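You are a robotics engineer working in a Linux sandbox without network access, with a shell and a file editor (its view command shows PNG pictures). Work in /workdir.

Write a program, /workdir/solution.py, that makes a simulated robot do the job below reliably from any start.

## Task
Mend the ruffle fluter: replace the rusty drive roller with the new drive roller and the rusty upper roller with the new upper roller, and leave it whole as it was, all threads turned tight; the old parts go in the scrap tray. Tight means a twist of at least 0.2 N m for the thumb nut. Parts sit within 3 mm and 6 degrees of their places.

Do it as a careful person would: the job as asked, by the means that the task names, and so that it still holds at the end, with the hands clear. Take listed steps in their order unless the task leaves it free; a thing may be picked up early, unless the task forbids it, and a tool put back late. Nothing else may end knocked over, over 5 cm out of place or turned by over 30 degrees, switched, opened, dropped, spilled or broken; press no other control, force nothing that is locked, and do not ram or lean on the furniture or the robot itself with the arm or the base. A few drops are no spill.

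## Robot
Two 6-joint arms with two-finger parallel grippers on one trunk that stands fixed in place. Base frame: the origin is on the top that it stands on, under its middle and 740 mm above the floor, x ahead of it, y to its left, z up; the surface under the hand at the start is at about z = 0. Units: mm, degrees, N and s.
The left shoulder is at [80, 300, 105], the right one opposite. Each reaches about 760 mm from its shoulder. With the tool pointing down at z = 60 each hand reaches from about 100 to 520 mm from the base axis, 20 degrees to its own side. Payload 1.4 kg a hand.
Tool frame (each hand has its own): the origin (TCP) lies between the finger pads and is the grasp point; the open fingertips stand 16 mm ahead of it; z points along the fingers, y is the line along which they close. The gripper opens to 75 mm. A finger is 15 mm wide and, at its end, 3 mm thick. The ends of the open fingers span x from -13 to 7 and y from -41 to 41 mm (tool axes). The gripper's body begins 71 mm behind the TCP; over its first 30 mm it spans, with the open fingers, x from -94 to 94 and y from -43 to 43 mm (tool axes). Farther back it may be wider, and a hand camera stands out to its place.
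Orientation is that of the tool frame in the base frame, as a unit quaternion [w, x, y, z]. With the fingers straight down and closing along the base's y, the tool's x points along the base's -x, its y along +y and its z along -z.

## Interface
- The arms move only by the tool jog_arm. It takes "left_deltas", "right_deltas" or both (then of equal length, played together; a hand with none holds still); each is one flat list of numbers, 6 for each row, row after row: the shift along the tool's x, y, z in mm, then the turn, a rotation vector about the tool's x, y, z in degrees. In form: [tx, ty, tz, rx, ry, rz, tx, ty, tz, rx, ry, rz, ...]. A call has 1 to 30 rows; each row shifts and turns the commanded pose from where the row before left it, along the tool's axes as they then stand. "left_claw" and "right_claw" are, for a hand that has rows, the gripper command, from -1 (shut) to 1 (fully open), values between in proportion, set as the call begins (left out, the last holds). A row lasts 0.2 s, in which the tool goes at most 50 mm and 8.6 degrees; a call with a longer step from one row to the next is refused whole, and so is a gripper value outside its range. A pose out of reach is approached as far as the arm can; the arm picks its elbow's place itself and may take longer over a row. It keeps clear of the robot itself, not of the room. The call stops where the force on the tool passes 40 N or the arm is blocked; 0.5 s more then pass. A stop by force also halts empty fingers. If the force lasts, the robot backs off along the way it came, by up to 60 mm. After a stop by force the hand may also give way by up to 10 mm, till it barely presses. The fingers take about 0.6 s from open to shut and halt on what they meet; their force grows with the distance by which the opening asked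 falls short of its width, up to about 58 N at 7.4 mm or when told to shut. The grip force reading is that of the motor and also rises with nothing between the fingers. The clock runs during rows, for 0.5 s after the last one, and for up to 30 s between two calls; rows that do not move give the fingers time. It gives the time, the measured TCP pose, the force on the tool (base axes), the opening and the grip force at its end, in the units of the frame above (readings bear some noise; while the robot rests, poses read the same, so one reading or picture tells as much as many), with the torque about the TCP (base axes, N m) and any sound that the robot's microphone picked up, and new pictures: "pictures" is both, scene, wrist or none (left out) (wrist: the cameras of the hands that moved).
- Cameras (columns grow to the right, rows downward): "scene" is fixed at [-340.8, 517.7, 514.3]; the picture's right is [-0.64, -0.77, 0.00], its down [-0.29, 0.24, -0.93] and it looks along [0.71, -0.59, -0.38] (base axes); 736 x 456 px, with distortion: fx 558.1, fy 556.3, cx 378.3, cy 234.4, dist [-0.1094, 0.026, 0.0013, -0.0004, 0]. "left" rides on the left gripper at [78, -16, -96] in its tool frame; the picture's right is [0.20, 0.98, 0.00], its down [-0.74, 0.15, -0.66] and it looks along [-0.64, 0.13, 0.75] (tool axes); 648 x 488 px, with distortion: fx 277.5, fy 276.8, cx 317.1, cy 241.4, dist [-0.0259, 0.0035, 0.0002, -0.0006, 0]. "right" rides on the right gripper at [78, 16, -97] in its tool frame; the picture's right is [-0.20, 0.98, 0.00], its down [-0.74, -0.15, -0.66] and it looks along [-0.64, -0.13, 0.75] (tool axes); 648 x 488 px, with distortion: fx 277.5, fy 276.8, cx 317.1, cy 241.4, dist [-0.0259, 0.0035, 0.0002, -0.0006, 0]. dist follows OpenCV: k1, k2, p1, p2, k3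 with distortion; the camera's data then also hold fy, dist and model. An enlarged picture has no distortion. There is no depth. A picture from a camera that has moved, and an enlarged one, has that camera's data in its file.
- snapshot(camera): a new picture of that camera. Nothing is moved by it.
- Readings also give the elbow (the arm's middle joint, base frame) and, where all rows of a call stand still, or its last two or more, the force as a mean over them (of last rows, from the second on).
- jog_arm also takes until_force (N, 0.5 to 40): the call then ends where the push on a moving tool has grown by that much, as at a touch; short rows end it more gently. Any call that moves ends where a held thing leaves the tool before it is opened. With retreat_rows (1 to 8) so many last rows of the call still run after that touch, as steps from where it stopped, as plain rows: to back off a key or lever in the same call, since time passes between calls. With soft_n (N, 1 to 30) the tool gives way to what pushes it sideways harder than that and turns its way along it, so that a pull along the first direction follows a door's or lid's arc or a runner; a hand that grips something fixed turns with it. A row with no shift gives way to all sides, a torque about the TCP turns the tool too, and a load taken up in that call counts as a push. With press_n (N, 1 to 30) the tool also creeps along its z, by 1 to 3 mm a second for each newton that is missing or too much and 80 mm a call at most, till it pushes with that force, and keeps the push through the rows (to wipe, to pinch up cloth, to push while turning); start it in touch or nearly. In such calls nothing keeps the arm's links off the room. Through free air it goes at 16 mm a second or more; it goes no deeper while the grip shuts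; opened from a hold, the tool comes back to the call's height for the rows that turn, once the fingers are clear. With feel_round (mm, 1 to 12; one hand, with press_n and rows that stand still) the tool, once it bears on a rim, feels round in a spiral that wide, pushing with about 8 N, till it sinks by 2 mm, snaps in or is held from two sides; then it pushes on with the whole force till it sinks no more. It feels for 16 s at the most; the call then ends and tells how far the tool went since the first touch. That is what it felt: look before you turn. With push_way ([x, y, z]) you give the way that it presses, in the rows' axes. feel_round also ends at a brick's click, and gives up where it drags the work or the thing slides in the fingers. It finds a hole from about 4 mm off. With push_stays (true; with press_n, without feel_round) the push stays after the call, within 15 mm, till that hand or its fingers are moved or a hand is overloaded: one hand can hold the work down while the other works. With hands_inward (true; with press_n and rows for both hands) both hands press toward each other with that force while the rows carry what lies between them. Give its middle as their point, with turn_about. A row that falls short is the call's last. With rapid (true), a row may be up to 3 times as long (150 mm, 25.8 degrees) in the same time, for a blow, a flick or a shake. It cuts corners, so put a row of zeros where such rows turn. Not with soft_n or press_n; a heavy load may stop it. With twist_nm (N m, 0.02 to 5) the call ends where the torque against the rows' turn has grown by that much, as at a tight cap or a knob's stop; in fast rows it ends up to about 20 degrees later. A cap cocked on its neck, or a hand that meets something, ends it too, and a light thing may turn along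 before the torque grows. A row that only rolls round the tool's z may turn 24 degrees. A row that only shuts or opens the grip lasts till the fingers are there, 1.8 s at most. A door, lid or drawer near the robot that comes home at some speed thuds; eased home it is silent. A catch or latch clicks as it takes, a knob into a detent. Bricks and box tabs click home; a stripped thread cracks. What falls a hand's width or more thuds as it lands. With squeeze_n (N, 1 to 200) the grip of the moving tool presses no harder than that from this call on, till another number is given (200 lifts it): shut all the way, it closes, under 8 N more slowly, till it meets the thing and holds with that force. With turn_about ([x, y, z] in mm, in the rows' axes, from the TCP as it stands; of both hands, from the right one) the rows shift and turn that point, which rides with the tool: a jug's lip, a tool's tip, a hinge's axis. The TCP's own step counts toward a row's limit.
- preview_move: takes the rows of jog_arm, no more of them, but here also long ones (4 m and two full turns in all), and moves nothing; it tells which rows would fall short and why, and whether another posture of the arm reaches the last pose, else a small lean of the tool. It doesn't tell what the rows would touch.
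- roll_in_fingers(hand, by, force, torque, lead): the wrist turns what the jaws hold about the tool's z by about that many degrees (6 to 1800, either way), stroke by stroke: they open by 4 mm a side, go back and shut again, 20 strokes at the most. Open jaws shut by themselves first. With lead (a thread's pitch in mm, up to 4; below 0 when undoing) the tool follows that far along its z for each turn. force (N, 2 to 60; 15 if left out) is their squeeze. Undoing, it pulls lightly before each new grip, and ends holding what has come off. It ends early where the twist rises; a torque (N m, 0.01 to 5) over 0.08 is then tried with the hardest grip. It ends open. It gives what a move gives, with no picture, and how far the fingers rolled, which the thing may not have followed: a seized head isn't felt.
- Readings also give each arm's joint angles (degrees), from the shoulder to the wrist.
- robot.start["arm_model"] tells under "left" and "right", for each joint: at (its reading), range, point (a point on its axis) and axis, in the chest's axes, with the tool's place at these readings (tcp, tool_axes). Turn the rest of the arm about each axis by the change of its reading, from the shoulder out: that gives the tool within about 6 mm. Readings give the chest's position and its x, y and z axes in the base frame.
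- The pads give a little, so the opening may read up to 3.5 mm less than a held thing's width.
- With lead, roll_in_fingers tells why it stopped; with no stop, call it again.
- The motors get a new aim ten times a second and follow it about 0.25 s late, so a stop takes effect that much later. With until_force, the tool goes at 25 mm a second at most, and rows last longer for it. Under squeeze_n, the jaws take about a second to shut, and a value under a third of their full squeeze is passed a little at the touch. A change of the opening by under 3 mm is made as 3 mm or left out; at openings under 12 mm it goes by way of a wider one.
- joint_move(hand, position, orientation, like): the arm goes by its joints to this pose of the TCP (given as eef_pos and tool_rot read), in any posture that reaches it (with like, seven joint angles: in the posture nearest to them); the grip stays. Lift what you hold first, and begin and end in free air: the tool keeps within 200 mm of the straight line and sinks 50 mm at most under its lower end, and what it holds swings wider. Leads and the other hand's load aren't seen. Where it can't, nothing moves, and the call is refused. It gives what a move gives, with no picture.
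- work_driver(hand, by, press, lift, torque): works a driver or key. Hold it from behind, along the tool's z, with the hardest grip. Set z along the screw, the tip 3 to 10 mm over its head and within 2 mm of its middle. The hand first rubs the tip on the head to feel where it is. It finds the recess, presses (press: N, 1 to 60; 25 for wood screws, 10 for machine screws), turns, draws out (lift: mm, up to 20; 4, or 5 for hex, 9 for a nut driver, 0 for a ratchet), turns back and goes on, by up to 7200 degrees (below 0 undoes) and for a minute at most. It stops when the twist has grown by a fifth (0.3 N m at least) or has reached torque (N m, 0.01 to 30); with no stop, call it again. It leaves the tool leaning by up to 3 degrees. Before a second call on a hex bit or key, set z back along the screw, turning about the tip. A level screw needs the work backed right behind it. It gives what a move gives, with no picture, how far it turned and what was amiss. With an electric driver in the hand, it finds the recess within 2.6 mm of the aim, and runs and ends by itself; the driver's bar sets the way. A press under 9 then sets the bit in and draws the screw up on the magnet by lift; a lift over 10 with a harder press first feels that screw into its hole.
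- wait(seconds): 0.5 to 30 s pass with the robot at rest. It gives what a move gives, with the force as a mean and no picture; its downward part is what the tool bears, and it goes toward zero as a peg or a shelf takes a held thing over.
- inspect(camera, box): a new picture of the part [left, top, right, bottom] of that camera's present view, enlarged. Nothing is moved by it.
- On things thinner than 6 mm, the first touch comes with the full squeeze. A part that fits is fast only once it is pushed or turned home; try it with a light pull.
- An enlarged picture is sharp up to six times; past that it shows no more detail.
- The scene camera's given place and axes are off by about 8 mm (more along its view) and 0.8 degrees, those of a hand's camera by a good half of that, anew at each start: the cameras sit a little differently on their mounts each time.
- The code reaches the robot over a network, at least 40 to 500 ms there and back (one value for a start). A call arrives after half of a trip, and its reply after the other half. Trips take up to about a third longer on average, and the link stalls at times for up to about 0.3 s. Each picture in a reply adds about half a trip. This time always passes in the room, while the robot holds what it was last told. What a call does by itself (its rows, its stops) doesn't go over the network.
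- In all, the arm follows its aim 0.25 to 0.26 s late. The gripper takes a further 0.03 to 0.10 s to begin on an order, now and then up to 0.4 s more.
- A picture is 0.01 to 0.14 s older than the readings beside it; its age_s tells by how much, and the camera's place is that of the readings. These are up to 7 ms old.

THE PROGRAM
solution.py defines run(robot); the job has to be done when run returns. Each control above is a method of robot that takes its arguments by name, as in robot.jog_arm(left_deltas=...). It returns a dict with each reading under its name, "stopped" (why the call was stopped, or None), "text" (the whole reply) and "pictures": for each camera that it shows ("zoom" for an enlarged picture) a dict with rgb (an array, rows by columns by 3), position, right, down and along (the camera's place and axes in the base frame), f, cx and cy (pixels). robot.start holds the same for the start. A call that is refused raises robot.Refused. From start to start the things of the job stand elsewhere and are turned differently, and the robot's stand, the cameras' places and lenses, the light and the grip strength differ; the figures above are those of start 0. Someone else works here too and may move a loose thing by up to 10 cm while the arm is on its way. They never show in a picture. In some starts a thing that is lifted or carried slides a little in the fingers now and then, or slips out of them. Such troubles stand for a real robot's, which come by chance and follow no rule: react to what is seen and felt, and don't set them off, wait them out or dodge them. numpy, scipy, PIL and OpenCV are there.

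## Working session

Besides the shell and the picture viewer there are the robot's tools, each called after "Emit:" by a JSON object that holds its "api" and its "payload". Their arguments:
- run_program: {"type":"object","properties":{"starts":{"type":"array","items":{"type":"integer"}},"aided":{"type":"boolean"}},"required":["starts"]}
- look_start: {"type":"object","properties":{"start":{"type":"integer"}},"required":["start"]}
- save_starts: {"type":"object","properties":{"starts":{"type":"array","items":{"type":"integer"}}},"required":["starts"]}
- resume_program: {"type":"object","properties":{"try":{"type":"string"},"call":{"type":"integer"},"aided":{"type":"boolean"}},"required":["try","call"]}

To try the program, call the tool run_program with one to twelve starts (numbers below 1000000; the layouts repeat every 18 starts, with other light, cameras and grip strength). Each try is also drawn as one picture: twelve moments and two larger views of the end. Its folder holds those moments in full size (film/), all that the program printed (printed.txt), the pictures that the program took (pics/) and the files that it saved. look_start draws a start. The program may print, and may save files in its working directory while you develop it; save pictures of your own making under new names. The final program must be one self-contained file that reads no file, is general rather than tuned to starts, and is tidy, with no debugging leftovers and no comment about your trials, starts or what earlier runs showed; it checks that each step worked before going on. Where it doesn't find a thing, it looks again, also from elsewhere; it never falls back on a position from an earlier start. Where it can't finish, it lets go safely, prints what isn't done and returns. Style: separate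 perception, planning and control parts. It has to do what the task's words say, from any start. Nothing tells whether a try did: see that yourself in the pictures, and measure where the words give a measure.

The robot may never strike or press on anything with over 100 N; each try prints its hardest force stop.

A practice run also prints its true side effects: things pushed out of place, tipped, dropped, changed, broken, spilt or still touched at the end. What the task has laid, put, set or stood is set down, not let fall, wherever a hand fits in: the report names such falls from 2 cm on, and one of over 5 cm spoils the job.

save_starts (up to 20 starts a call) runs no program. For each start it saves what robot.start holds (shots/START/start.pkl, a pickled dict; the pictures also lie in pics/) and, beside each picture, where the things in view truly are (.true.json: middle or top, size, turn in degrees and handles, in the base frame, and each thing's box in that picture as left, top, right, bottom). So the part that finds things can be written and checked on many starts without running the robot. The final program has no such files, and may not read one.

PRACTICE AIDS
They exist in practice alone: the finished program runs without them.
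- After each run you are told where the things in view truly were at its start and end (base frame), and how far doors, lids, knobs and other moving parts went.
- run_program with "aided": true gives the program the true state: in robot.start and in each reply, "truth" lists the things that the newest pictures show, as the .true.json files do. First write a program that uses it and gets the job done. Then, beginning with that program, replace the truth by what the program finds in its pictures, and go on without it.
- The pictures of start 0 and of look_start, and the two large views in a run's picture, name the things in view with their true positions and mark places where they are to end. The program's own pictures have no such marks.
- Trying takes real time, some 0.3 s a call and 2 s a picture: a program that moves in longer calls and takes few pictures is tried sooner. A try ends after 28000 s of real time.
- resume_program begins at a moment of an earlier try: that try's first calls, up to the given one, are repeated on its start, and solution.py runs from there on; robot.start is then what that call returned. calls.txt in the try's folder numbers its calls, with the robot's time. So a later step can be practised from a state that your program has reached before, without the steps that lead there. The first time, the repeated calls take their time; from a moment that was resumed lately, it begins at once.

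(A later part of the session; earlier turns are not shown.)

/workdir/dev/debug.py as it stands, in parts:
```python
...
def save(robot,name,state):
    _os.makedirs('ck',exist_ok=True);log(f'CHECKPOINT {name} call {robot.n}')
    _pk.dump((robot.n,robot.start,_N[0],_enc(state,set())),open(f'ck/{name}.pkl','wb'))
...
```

View /tmp/last124b.png

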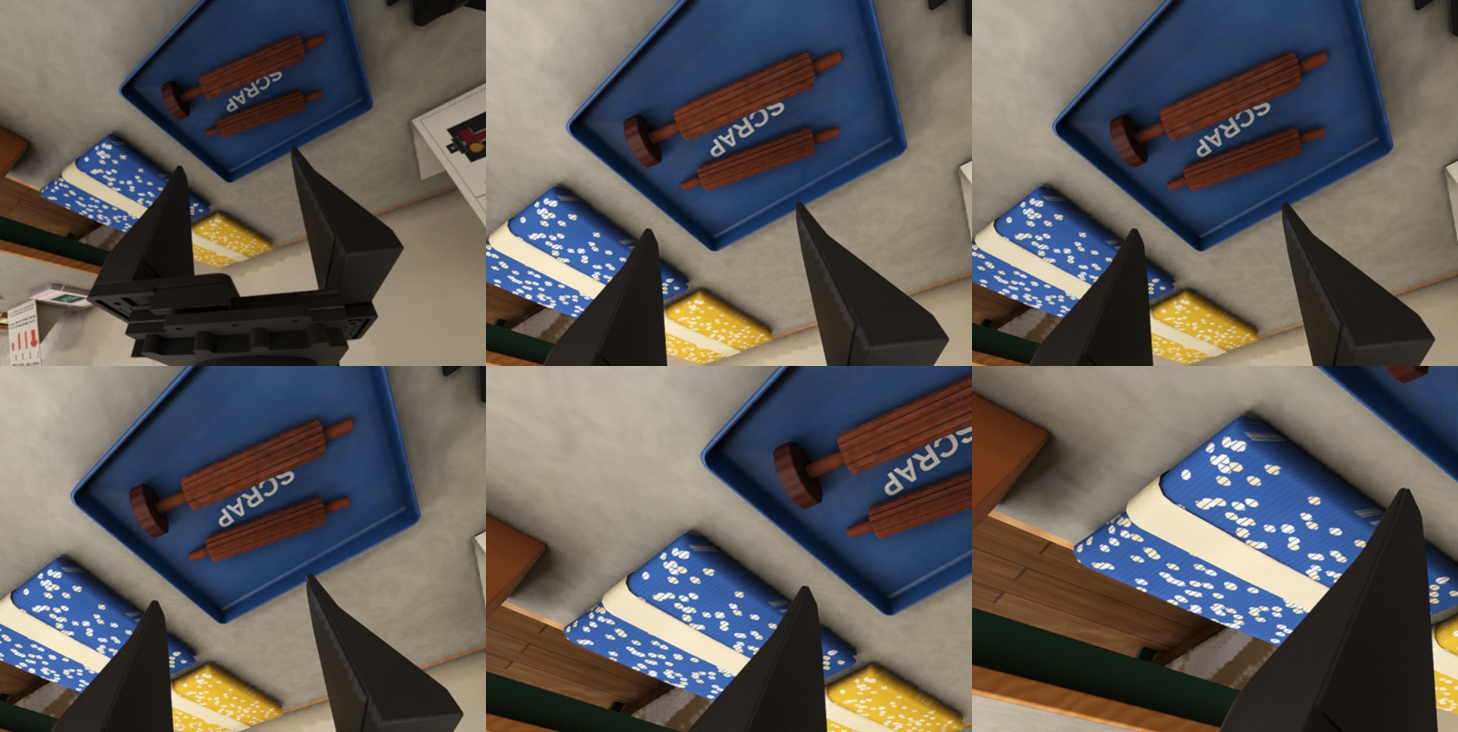

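```bash
cd /workdir; python3 - <<'E'
from PIL import Image
fs=['694_right','695_zoom','706_right','707_zoom']
W=Image.new('RGB',(2*648,2*488))
for i,f in enumerate(fs):
    W.paste(Image.open('runs/047_start124/pics/%s.png'%f).convert('RGB').resize((648,488)),((i%2)*648,(i//2)*488))
W.save('/tmp/last124c.png')
E
cat dev/mk.sh; ls dev; sed -n 1,200p src/z_run.py
```

```text
#!/bin/bash
# usage: mk.sh [run step [until]] ; EXP=file adds an experiment
cd /workdir; cat src/*.py dev/debug.py dev/job.py > solution.py
if [ -n "$1" ] && [ "$1" != - ]; then echo "RESUME=('$1','$2')" >> solution.py; grep "CHECKPOINT $2 " runs/$1/log.txt; else echo "RESUME=None" >> solution.py; fi
echo "UNTIL=${3:-99}" >> solution.py
[ -n "$EXP" ] && cat dev/$EXP >> solution.py
python3 -m py_compile solution.py; date
Ts.pkl
Ts2.pkl
arm0.py
base.py
bundle.py
chk.py
claims
common.py
cov.pkl
debug.py
dims0.py
dims1.py
e1.py
e10.py
e11.py
e2.py
e3.py
e4.py
e40.py
e41.py
e5.py
e6.py
e7.py
e8.py
e9.py
ed.py
errs.pkl
final.py
fing0.py
fing1.py
hues.pkl
job.py
jumps.py
lg.sh
lib.py
mk.sh
mont.py
p1.py
p2.py
plan1.py
reach.py
rec.py
shades.pkl
t1.py
t10.py
t11.py
t12.py
t13.py
t14.py
t15.py
t16.py
t17.py
t18.py
t19.py
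t2.py
t20.py
t21.py
t22.py
t23.py
t24.py
t25.py
t26.py
t27.py
t28.py
t29.py
t3.py
t30.py
t31.py
t32.py
t33.py
t34.py
t35.py
t36.py
t37.py
t38.py
t39.py
t4.py
t40.py
t41.py
t42.py
t43.py
t44.py
t45.py
t46.py
t47.py
t48.py
t49.py
t5.py
t50.py
t51.py
t52.py
t53.py
t54.py
t55.py
t56.py
t57.py
t6.py
t7.py
t8.py
t9.py
tr.py
tr.sh
vis0.py
x1.py
x10.py
x11.py
x12.py
x2.py
x3.py
x4.py
x5.py
x6.py
x7.py
x8.py
x9.py

def run(robot):
    job = Job(robot)
    steps = job.steps()
    for index, (_, step) in enumerate(steps):
        try:
            job.insist(step)
        except job.setbacks as trouble:
            print(f"Stopped: {trouble}. Not done: " + "; ".join(name for name, _ in steps[index:]) + ".")
            with suppress(*job.setbacks):
                job.insist(job.leave)
            return
    print("The fluter is mended and the rusty rollers are in the scrap tray.")
```

View /tmp/last124c.png

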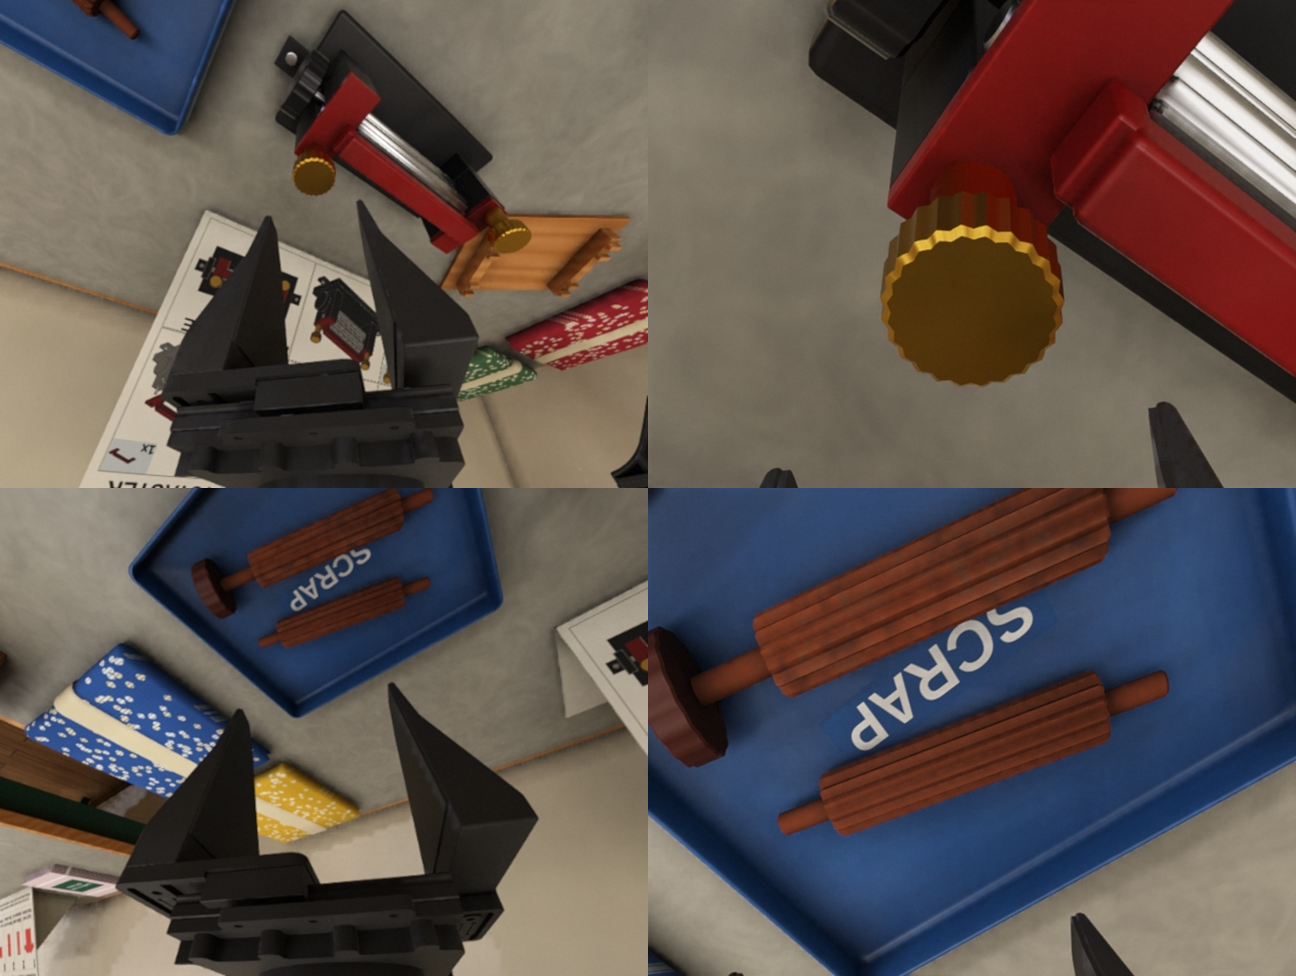

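```bash
cd /workdir; wc -l src/*.py; sed -n 1,420p solution.py
```

```text
  118 src/a_geom.py
  165 src/b_models.py
  328 src/c_vision.py
  262 src/d_scene.py
  100 src/e_kin.py
  214 src/f_eye.py
  246 src/g_plan.py
  223 src/h_arm.py
  479 src/i_job.py
   13 src/z_run.py
 2148 total
"""Mends the ruffle fluter: both rusty rollers go to the scrap tray, the new ones take their places.

Lengths are in mm and angles in degrees. Poses are 4x4 matrices. The bench frame is that of the
bolted-down fluter: origin under its middle, y along the rollers (the knob at -y), z up.
"""
from collections import namedtuple
from contextlib import suppress
from functools import lru_cache, partial
from itertools import islice

import cv2
import numpy as np
from scipy.optimize import least_squares
from scipy.spatial.transform import Rotation


class Trouble(Exception):
    """A step did not work."""


class Unseen(Trouble):
    """A search did not turn a thing up."""


# ================================================================ geometry

def turn(degrees):
    """Rotation matrix of a rotation vector."""
    return cv2.Rodrigues(np.radians(np.asarray(degrees, float)))[0]


def turn_of(matrix):
    """Rotation vector of a rotation matrix or a pose."""
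    return np.degrees(Rotation.from_matrix(matrix[:3, :3]).as_rotvec())


def angle_of(matrix):
    return np.linalg.norm(turn_of(matrix))


def pose(at=(0, 0, 0), rotation=None):
    result = np.eye(4)
    result[:3, 3] = at
    if rotation is not None:
        result[:3, :3] = rotation
    return result


def inverse(p):
    return pose(-p[:3, :3].T @ p[:3, 3], p[:3, :3].T)


def apply(p, points):
    return np.asarray(points, float) @ p[:3, :3].T + p[:3, 3]


def from_twist(twist):
    return pose(twist[:3], turn(twist[3:]))


def twist_of(p):
    return np.r_[p[:3, 3], turn_of(p)]


def adjoint(p):
    """Carries small twists from the frame of a pose to its parent frame."""
    r = p[:3, :3]
    return np.block([[r, np.radians(np.cross(p[:3, 3], r.T).T)], [np.zeros((3, 3)), r]])


def flat(x, y, z=0.0, yaw=0.0):
    return pose((x, y, z), turn((0, 0, yaw)))


def raised(p, height):
    return pose((0, 0, height)) @ p


def yaw_of(p):
    return np.degrees(np.arctan2(-p[0, 1], p[1, 1]))


def unit(vector):
    return vector / (np.linalg.norm(vector, axis=-1, keepdims=True) + 1e-12)


def angle_between(a, b):
    return np.degrees(np.arccos(np.clip(unit(a) @ unit(b), -1, 1)))


def swing(a, b):
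    """The least rotation that brings direction a to direction b."""
    return turn(unit(np.cross(a, b)) * angle_between(a, b))


def grid(*ticks):
    """Rows of all combinations of the given coordinates; the last one changes fastest."""
    return np.stack(np.meshgrid(*ticks, indexing="ij"), -1).reshape(-1, len(ticks)).astype(float)


def box_corners(low, high):
    return grid(*zip(low, high))


def spread(*deviations):
    """Covariance of independent errors."""
    return np.diag(np.square(np.array(deviations, float)))


def hand_down(at, yaw=0.0, lean=0.0, toward=None):
    """Tool pose with the fingers down, leaning so that they point toward an azimuth.

    At yaw 0 the jaws close along y and the camera looks along +x.
    """
    azimuth = np.radians(yaw if toward is None else toward)
    leaning = turn(lean * np.array([np.sin(azimuth), -np.cos(azimuth), 0]))
    return pose(at, leaning @ turn((0, 0, yaw)) @ np.diag([-1.0, 1.0, -1.0]))


# ================================================================ perception: what things look like

COLOURS = {
    "table": (130, 128, 115), "black": (32, 32, 32), "red": (123, 39, 36), "brass": (135, 98, 25),
    "steel": (175, 175, 170), "rust": (78, 38, 26), "rusty knob": (50, 26, 22),
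    "wood": (155, 103, 52), "blue": (38, 75, 125), "mirror": (175, 175, 170),
}
MATERIALS = list(COLOURS)


def shade(rgb):
    """Log brightness and two log chroma channels: steps in them hardly depend on the light."""
    log = np.log(np.asarray(rgb, np.float32) + 12)
    return np.stack([log.mean(-1), 1.5 * (log[..., 0] - log[..., 1]), log[..., 1] - log[..., 2]], -1)


SHADES = shade(list(COLOURS.values()))
# How far a material's brightness can be relied on: brass ranges from shadow to glare.
STEADINESS = np.array([0.3 if name == "brass" else 1 for name in MATERIALS])
DARK = 4.35

Solid = namedtuple("Solid", "round pose half material bevel")


def block(xs, ys, zs, material, bevel=0.5):
    spans = np.array([xs, ys, zs], float)
    return Solid(False, pose(spans.mean(1)), np.ptp(spans, axis=1) / 2, MATERIALS.index(material), bevel)


def peg(x, y, zs, diameter, material):
    """An upright cylinder."""
    half = np.array([diameter, diameter, np.ptp(zs)]) / 2
    return Solid(True, pose((x, y, np.mean(zs))), half, MATERIALS.index(material), 0)


def shaft(ys, diameter, material):
    """A cylinder on the y axis."""
    return peg(0, 0, ys, diameter, material)._replace(pose=pose((0, np.mean(ys), 0), turn((90, 0, 0))))


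def placed(solids, where):
    return [solid._replace(pose=where @ solid.pose) for solid in solids]


def corners_of(solid):
    return apply(solid.pose, box_corners(-solid.half, solid.half))


def bottom_of(solid):
    steepness = np.abs(solid.pose[2, :3])
    if solid.round:
        steepness[:2] = np.hypot(*steepness[:2]), 0
    return solid.pose[2, 3] - steepness @ solid.half


def gaps(points, solids):
    """How far each point is from the nearest solid; below 0 inside one."""
    least = np.full(len(points), np.inf)
    for solid in solids:
        local = np.abs(apply(inverse(solid.pose), points))
        if solid.round:
            local[:, 0], local[:, 1] = np.hypot(local[:, 0], local[:, 1]), 0
        beyond = local - solid.half
        least = np.minimum(least, np.linalg.norm(np.maximum(beyond, 0), axis=1) + np.minimum(beyond.max(1), 0))
    return least


def overlap(solids, others):
    """How deep solids reach into the bench top or into others; thin ones, such as studs, are passed over."""
    bulky = [other for other in others if other.half.min() > 3.5]
    depths = [-bottom_of(solid) for solid in solids]
    for solid in solids:
        radius = solid.half.min()
        core = (solid.half - radius) * (not solid.round, not solid.round, 1)
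        depths.append(radius - gaps(apply(solid.pose, grid(*np.linspace(-core, core, 5).T)), bulky).min())
    return max(depths)


STUDS = {"left": (-21, 74), "right": (21, -74)}
BASE_TOP, POST_TOP, PLATE_TOP, STUD_TOP = 15.5, 89, 95, 107
NUT_HEIGHT, PITCH, THREAD_LENGTH = 34, 1.0, 6.0


def frame_shape():
    solids = [block((-49.7, 49.7), (-99.7, 99.7), (0, BASE_TOP), "black", 2.5)]
    for end in (-1, 1):
        ys = (61 * end, 85 * end)
        solids += [block((-30, 30), ys, (15, 47), "black"),
                   block((-30, -5.5), ys, (47, POST_TOP), "black"),
                   block((5.5, 30), ys, (47, POST_TOP), "black"),
                   block((-12, 12), (95 * end, 121.8 * end), (0, 6.5), "black"),
                   peg(0, 112 * end, (6.5, 9), 9, "steel")]
    return solids + [peg(x, y, (POST_TOP, STUD_TOP), 6, "steel") for x, y in STUDS.values()]


def yoke_shape():
    """Origin: the middle of the plane that its feet stand on."""
    solids = [block((-7.8, 7.8), (-68, 68), (12.5, 24), "red", 1.5)]
    for end in (-1, 1):
        solids += [block((-30, 30), (61.5 * end, 85 * end), (0, 6), "red"),
                   block((-8, 8), (63 * end, 72 * end), (6, 18), "red", 1)]
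    return solids


def nut_shape():
    """Origin: the mouth of its thread."""
    return [peg(0, 0, (0, 24), 13.8, "brass"), peg(0, 0, (24, NUT_HEIGHT), 25.2, "brass")]


def roller_shape(material, knob):
    """Origin: the middle of the fluted barrel. A steel roller's end faces mirror what lies under them."""
    solids = [shaft((-58.8, 58.8), 27.8, material), shaft((-60.2, 60.2), 24.8, material),
              shaft((60, 84.4), 10, material), shaft((-92 if knob else -84.4, -60), 10, material)]
    if knob:
        solids.append(shaft((-104, -92), 44.5, knob))
    if material == "steel":
        solids += [shaft((60.2 * end, 60.25 * end), 24.9, "mirror") for end in (-1, 1)]
        solids += [shaft((84.95 * end, 85 * end), 8.4, "mirror") for end in (1, -1)[:1 if knob else 2]]
    return solids


def cradle_shape():
    solids = [block((-75, 75), (-100, 100), (0, 8), "wood")]
    for end in (-1, 1):
        ys = (66 * end, 80 * end)
        solids.append(block((-59, 59), ys, (8, 30), "wood"))
        solids += [block((x - 3, x + 3), ys, (30, 37), "wood") for x in (-49, -31, 31, 49)]
    return solids


def tray_shape():
    solids = [block((-108, 108), (-123, 123), (0, 4), "blue")]
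    for end in (-1, 1):
        solids += [block((105 * end, 110 * end), (-120, 120), (0, 30), "blue", 1.5),
                   block((-105, 105), (120 * end, 125 * end), (0, 30), "blue", 1.5)]
    return solids


# The outline of the finger at +y as its camera sees it, with y counted from its pad.
FINGER_OUTLINE = np.array([(7.9, 19.2, -45), (7.3, 6.5, -12.9), (6.7, 2, 14.8), (5.4, -0.2, 15.2),
                           (-4.2, -0.4, 14.8), (-16.5, -0.4, 1), (-36, 0, -22)])
FINGER_HULLS = [np.array([(8, 0, 16), (8, 2.5, 16), (-5, 0, 16), (-5, 2.5, 16), (8, 0, -13), (8, 7, -13),
                          (-30, 0, -13), (-30, 7, -13)]),
                np.array([(8, 0, -13), (8, 7, -13), (-30, 0, -13), (-30, 7, -13), (9, 0, -65), (9, 29, -65),
                          (-94, 0, -55), (-94, 35, -55)])]
GRIPPER_HULL = grid((-94, 8), (-75, 75), (-68, -105))


def on_finger(points, side, opening):
    return (points + (0, opening / 2, 0)) * (1, side, 1)


@lru_cache(None)
def hand_points(opening):
    """Points on the fingers, the gripper's body, the camera and the wrist, in the tool frame."""
    levels, backs, thicknesses = (-60, -45, -13, 16), (-94, -68, -29, -5), (30, 19, 7, 3)
    finger = []
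    for z in (16, 11, 5, -3, -13, -24, -36, -48, -60):
        back, thickness = np.interp(z, levels, backs), np.interp(z, levels, thicknesses)
        finger.append(grid(np.linspace(back, 7, 2 + int((7 - back) / 12)), (0, thickness), z))
    body = grid(np.linspace(-94, 8, 7), np.linspace(-43, 43, 5), (-71, -105))
    camera = grid((35, 65, 95), (-33, 0, 33), (-79, -113))
    wrist = [apply(flat(-44, 0, 0, yaw), grid(30, 0, (-130, -165, -200, -240))) for yaw in range(0, 360, 45)]
    return np.vstack([on_finger(np.vstack(finger), side, opening) for side in (-1, 1)] + [body, camera, *wrist])


# ================================================================ perception: finding them in pictures

Edges = namedtuple("Edges", "points pixels normals steps steadiness")
Match = namedtuple("Match", "pose covariance score count")


def camera_pose(picture):
    axes = np.c_[picture["right"], picture["down"], picture["along"]]
    return pose(picture["position"], Rotation.from_matrix(axes).as_matrix())


class View:
    """A picture without distortion. Points and poses given to it are in the camera's frame."""

    def __init__(self, picture, tint=(0, 0)):
        rgb = np.asarray(picture["rgb"])
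        self.size = np.array(rgb.shape[1::-1])
        self.focal = picture["f"]
        self.centre = np.array([picture["cx"], picture["cy"]]) - 0.5
        if picture.get("dist") is not None:
            given, wanted = (np.array([[self.focal, 0, self.centre[0]], [0, fy, self.centre[1]], [0, 0, 1]])
                             for fy in (picture["fy"], self.focal))
            maps = cv2.initUndistortRectifyMap(given, np.asarray(picture["dist"], float), None, wanted,
                                               rgb.shape[1::-1], cv2.CV_32FC1)
            rgb = cv2.remap(rgb, *maps, cv2.INTER_LINEAR, borderMode=cv2.BORDER_REPLICATE)
        self.rgb, self.tint = rgb, tint
        self.free = np.ones(rgb.shape[:2], np.uint8)
        self._blurred = {}

    def blurred(self, sigma):
        if sigma not in self._blurred:
            self._blurred[sigma] = cv2.GaussianBlur(shade(self.rgb), (0, 0), sigma)
        return self._blurred[sigma]

    def project(self, points):
        return self.focal * points[..., :2] / np.maximum(points[..., 2:], 1) + self.centre

    def rays(self, pixels):
        return np.c_[(pixels - self.centre) / self.focal, np.ones(len(pixels))]

    def shows(self, points):
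        pixels = self.project(points)
        inside = (points[:, 2] > 15) & (pixels > 3).all(1) & (pixels < self.size - 4).all(1)
        column, row = np.clip(pixels, 0, self.size - 1).astype(int).T
        return inside & (self.free[row, column] > 0)

    def blot(self, mask, points):
        """Clears the part of a mask that the hull of the points covers."""
        corners = cv2.convexHull(self.project(points).clip(-1e4, 1e4).astype(np.int32))
        cv2.fillConvexPoly(mask, corners, 0)
        cv2.polylines(mask, [corners], True, 0, int(self.focal / 70))

    def hide_gripper(self, tool, opening):
        for hull in [on_finger(hull, side, opening) for hull in FINGER_HULLS for side in (-1, 1)] + [GRIPPER_HULL]:
            self.blot(self.free, apply(tool, hull))


def sample(image, pixels):
    pixels = pixels.astype(np.float32)
    return cv2.remap(image, pixels[..., 0], pixels[..., 1], cv2.INTER_LINEAR, borderMode=cv2.BORDER_REPLICATE)


def cast(solids, rays, starts=((0, 0, 0),)):
    """For rays, by default from the camera: at what multiple of itself each meets a solid, and which (-1: none)."""
    nearest, hit = np.full(len(rays), np.inf), np.full(len(rays), -1)
    for index, solid in enumerate(solids):
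        eye, way = apply(inverse(solid.pose), starts), rays @ solid.pose[:3, :3] + 1e-12
        low, high = (-solid.half - eye) / way, (solid.half - eye) / way
        enter, leave = np.minimum(low, high).max(1), np.maximum(low, high).min(1)
        if solid.round:
            a, b, c = ((u[:, :2] * v[:, :2]).sum(1) for u, v in ((way, way), (way, eye), (eye, eye)))
            root = np.sqrt(np.maximum(b * b - a * (c - solid.half[0] ** 2), 0))
            enter, leave = np.maximum(enter, (-b - root) / a), np.minimum(leave, (-b + root) / a)
        closer = (enter < leave) & (enter > 0) & (enter < nearest)
        nearest[closer], hit[closer] = enter[closer], index
    return nearest, hit


def materials_hit(solids, hit):
    return np.array([solid.material for solid in solids] + [MATERIALS.index("table")])[hit]


def materials_seen(solids, rays, depth, hit):
    """What shows where cast rays end: the material there, or that which a mirror shows."""
    seen = materials_hit(solids, hit)
    dull = [solid for solid in solids if MATERIALS[solid.material] not in ("steel", "mirror")]
    mirrored = seen == MATERIALS.index("mirror")
    if mirrored.any():
        rays, normals = rays[mirrored], np.array([solids[index].pose[:3, 2] for index in hit[mirrored]])
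        bounced = rays - 2 * normals * (rays * normals).sum(1, keepdims=True)
        seen[mirrored] = materials_hit(dull, cast(dull, bounced, rays * depth[mirrored, None])[1])
    return seen


def outline(solid, spacing):
    """Rows of (point on a contour of the solid, its tangent, the shift that its bevel causes)."""
    eye, half = inverse(solid.pose)[:3, 3], solid.half
    pieces = [np.zeros((0, 9))]

    def add_line(middle, axis, shift):
        count = max(2, int(2 * half[axis] / spacing))
        rows = np.tile(np.r_[middle, np.eye(3)[axis], shift], (count, 1))
        rows[:, axis] = ((np.arange(count) + 0.5) / count * 2 - 1) * (half[axis] - solid.bevel)
        pieces.append(rows)

    if solid.round:
        angles = np.linspace(0, 2 * np.pi, max(20, int(2 * np.pi * half[0] / spacing)), endpoint=False)
        cos, sin, zero = np.cos(angles), np.sin(angles), 0 * angles
        opening = np.arccos(min(1, half[0] / np.hypot(eye[0], eye[1])))
        for side in (-1, 1):
            pieces.append(np.c_[np.c_[cos, sin, side + zero] * half, -sin, cos, zero, zero, zero, zero])
            angle = np.arctan2(eye[1], eye[0]) + side * opening
            add_line(half * (np.cos(angle), np.sin(angle), 0), 2, np.zeros(3))
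    else:
        for axis in range(3):
            for signs in ((-1, -1), (-1, 1), (1, -1), (1, 1)):
                corner = np.insert(np.array(signs, float), axis, 0)
                if (corner * eye > half).sum() == 1:
                    out = unit(np.cross(np.eye(3)[axis], corner * half - eye))
                    out *= np.sign(out @ corner)
                    add_line(corner * half, axis, out * solid.bevel * (1 - out @ corner))
    rows = np.vstack(pieces).reshape(-1, 3, 3) @ solid.pose[:3, :3].T
    rows[:, 0] += solid.pose[:3, 3]
    return rows


def normals_at(view, points, tangents):
    along = unit(view.project(points + 0.01 * tangents) - view.project(points))
    return np.c_[along[:, 1], -along[:, 0]]


def visible_edges(view, solids, others, spacing=2.0):
    """The contours of the solids that part two materials in this view, with the step in shade to expect."""
    outlines = [outline(solid, spacing) for solid in solids]
    owner = np.concatenate([np.full(len(rows), index) for index, rows in enumerate(outlines)])
```

```bash
cd /workdir; cat src/h_arm.py
```

```text
# ================================================================ control: one arm

FRICTION_LAG = np.array([0.33, 0.66, 0.48, 0.58, 0.42, 0.44])
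FULL_OPENING, EMPTY_OPENING = 75.0, 8.0
CRUISE_HEIGHT = 180


def rows_between(start, end, rapid):
    """The fewest rows for jog_arm that lead from one pose to another."""
    twist = twist_of(inverse(start) @ end)
    count = int(max(np.linalg.norm(twist[:3]) / 49, np.linalg.norm(twist[3:]) / (25 if rapid else 8.5))) + 1
    poses = [from_twist(twist * step / count) for step in range(count + 1)]
    return [twist_of(inverse(a) @ b) for a, b in zip(poses, poses[1:])]


def line_between(start, end, stride):
    twist = twist_of(inverse(start) @ end)
    count = int(max(np.linalg.norm(twist[:3]) / stride, np.linalg.norm(twist[3:]) / 6)) + 1
    return [start @ from_twist(twist * step / count) for step in range(1, count + 1)]


class Arm:
    def __init__(self, robot, hand, scene):
        self.robot, self.hand = robot, hand
        self.side = 1 if hand == "left" else -1
        self.chain = Chain(robot.start, hand)
        self.belief = Belief(self.chain, np.eye(4))
        self.eye = Eye(robot, self, scene)
        self.angles = self.chain.rest.copy()
        self.note(robot.start)
        self.command, self.pent_up = self.angles.copy(), np.zeros(6)
        self.balks = []

    # ---- readings

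    def note(self, reply):
        self.opening = reply[self.hand + "_opening"]
        self.read(reading_pose(reply, self.hand))
        return reply

    def read(self, tool):
        angles = self.chain.solve(tool, self.angles)
        self.belief.moved(angles - self.angles)
        self.angles = angles

    @property
    def tool(self):
        return self.belief.tool(self.angles)

    @property
    def strain(self):
        """How far to the side of the tool its command lies."""
        return np.linalg.norm((self.belief.tool(self.command) - self.tool)[:2, 3])

    def holds(self, part):
        return any(abs(self.opening - width) < 4 for width in part.widths)

    def steady_torque(self):
        """The torque on the tool in the bench's axes, as a mean at rest."""
        return self.belief.robot_frame[:3, :3] @ self.note(self.robot.wait(seconds=0.5))[self.hand + "_ft_torque"]

    # ---- reach

    @property
    def foot(self):
        return apply(self.belief.robot_frame, self.chain.points[0])

    def bearing(self, point):
        """The azimuth of a point as seen from the arm's foot."""
        return np.degrees(np.arctan2(point[1] - self.foot[1], point[0] - self.foot[0]))

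    def angles_for(self, target):
        return self.belief.angles(target, self.chain.rest)

    def reaches(self, target, margin):
        angles, (low, high) = self.angles_for(target), self.belief.limits
        miss = np.abs(twist_of(inverse(self.belief.tool(angles)) @ target)).max()
        return min(*(angles - low), *(high - angles)) >= margin and miss < 0.1

    def leaned(self, target, pivot=None):
        """The target, leaning about a bench point no more than the joints' limits demand."""
        if self.reaches(target, 3):
            return target
        point = np.zeros(3) if pivot is None else apply(inverse(target), pivot)

        def misses(angles):
            offset = inverse(target) @ self.belief.tool(angles)
            return np.r_[apply(offset, point) - point, 0.1 * turn_of(offset)]

        low, high = self.belief.limits
        bounds = low + 4, high - 3.5
        best = least_squares(misses, np.clip(self.chain.rest, *bounds), bounds=bounds, ftol=1e-4)
        if np.linalg.norm(best.fun) > 6:
            raise Trouble("a place is out of reach")
        return self.belief.tool(best.x)

    def holding(self, part, where):
        """The tool pose that puts a held part at a pose."""
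        return self.leaned(where @ inverse(part.grip), where[:3, 3])

    def has_balked_near(self, target):
        """Whether the arm has failed to get to a like pose before."""
        return any(np.linalg.norm(balk[:3, 3] - target[:3, 3]) < 60 and angle_of(inverse(balk) @ target) < 25
                   for balk in self.balks)

    # ---- motion

    def jog(self, rows, **options):
        options[self.hand + "_deltas"] = [float(value) for row in rows for value in row]
        return self.note(self.robot.jog_arm(**options))

    def _within_limits(self, path):
        low, high = self.belief.limits
        return np.clip(path, low + 0.6, high - 0.6)

    def follow(self, path, **options):
        """Commands the joints through a path. Returns why it was stopped, if it was."""
        path = self._within_limits(path)
        tools = [self.chain.forward(angles)[0] for angles in [self.command, *path]]
        rows = [row for a, b in zip(tools, tools[1:]) for row in rows_between(a, b, options.get("rapid"))]
        for first in range(0, len(rows), 30):
            reply = self.jog(rows[first:first + 30], **options)
            if reply["stopped"] or "out of reach" in reply["text"]:
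                self.command, self.pent_up = self.angles.copy(), np.zeros(6)
                return reply["stopped"] or "out of reach"
        self.command = path[-1]
        return None

    def _drag(self, path, touching=False, **options):
        """Takes the joints through a path, with the command running ahead of them by their friction.

        In free air, whatever else then lies between command and joints is put down to load or drift.
        """
        path, commands, lead = self._within_limits(path), [], self.command - self.angles
        for before, after in zip([self.angles, *path], path):
            lead = np.clip(lead + 3 * (after - before), -FRICTION_LAG, FRICTION_LAG)
            commands.append(after + lead)
        had_hold = self.opening > EMPTY_OPENING
        stopped = self.follow(commands, **options)
        if not stopped and not touching and np.abs(path[-1] - self.angles).max() > 3:
            stopped = self.follow([self.command + np.clip(path[-1] - self.angles, -4, 4)])
        if stopped and had_hold and self.opening < EMPTY_OPENING:
            raise Trouble(f"a part slipped from the {self.hand} hand")
        if not touching and np.abs(path[-1] - self.angles).max() > (1.5 if stopped else 3):
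            self.balks.append(self.belief.tool(path[-1]))
            raise Trouble(f"the {self.hand} arm was held up")
        if not stopped and not touching:
            self._rebase(lead + np.clip(0.6 * (self.command - self.angles - lead), -0.3, 0.3))
        return stopped

    def _rebase(self, lead):
        """Takes the command to be so far ahead of the joints. Should the rest be a touch after all, it is pent up."""
        self.pent_up += self.command - self.angles - lead
        self.command = self.angles + lead

    def _joint_path(self, poses, start):
        path = [start]
        for target in poses:
            path.append(self.belief.angles(target, path[-1]))
            if np.abs(path[-1] - path[-2]).max() > 35:
                raise Trouble(f"a move leads out of the {self.hand} arm's reach")
        return path[1:]

    def sweep(self, poses, **options):
        """Takes the tool through bench poses, one for each row."""
        return self._drag(self._joint_path(poses, self.angles), **options)

    def move(self, target, stride=12.0, **options):
        """Takes the tool along a line to a bench pose, so many mm in a row."""
        return self.sweep(line_between(self.tool, target, stride), **options)

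    def travel(self, target):
        """Takes the tool to a bench pose: up, across above everything on the bench, and down."""
        here = self.tool
        if np.linalg.norm(target[:2, 3] - here[:2, 3]) < 15 and angle_of(inverse(here) @ target) < 20:
            self.move(target, 20)
        else:
            up, over = (self.leaned(raised(end, max(0, CRUISE_HEIGHT - end[2, 3]))) for end in (here, target))
            path = self._joint_path(line_between(here, up, 25), self.angles)
            change = self.angles_for(over) - path[-1]
            count = int(np.abs(change / (4, 5, 6, 7, 7, 7.5)).max()) + 1
            path += [path[-1] + change * step / count for step in range(1, count + 1)]
            self._drag(path + self._joint_path(line_between(over, target, 22), path[-1]))
        self.pent_up = np.zeros(6)

    def rise(self, height, stride=15, **options):
        self.move(self.leaned(raised(self.tool, height)), stride, **options)

    def nudge(self, motion):
        """Moves the command by a small motion in the bench frame, whatever holds the tool back."""
        return self.follow([self.belief.angles(motion @ self.belief.tool(self.command), self.command)])

    def relax(self):
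        """Stops pressing on whatever the tool touches."""
        return self.follow([self.angles])

    def back_off(self):
        """Gives up all the pressure that may have been pent up since the last travel."""
        self._rebase(self.command - self.angles + self.pent_up)
        self.relax()

    def miss(self, target):
        """How far the tool is from a target; height counts for less, and a degree for about a millimetre."""
        shift = (target[:3, 3] - self.tool[:3, 3]) * (1, 1, 0.5)
        return max(np.linalg.norm(shift), angle_of(inverse(self.tool) @ target) / 0.8)

    def settle(self, target, within, tries=4):
        """Works the tool through the joints' friction onto a target in free air."""
        for _ in range(tries):
            if self.miss(target) < within:
                return
            change = self.angles_for(target) - self.angles
            if np.abs(change).max() > 1.2:
                self.move(target)
            else:
                self.follow([self.command + 0.9 * change])
                self._rebase(np.clip(self.command - self.angles, -1.8 * FRICTION_LAG, 1.8 * FRICTION_LAG))

    def grip(self, opening, squeeze=200):
        claw = float(np.clip(2 * opening / FULL_OPENING - 1, -1, 1))
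        self.jog([np.zeros(6)], squeeze_n=squeeze, **{self.hand + "_claw": claw})
```

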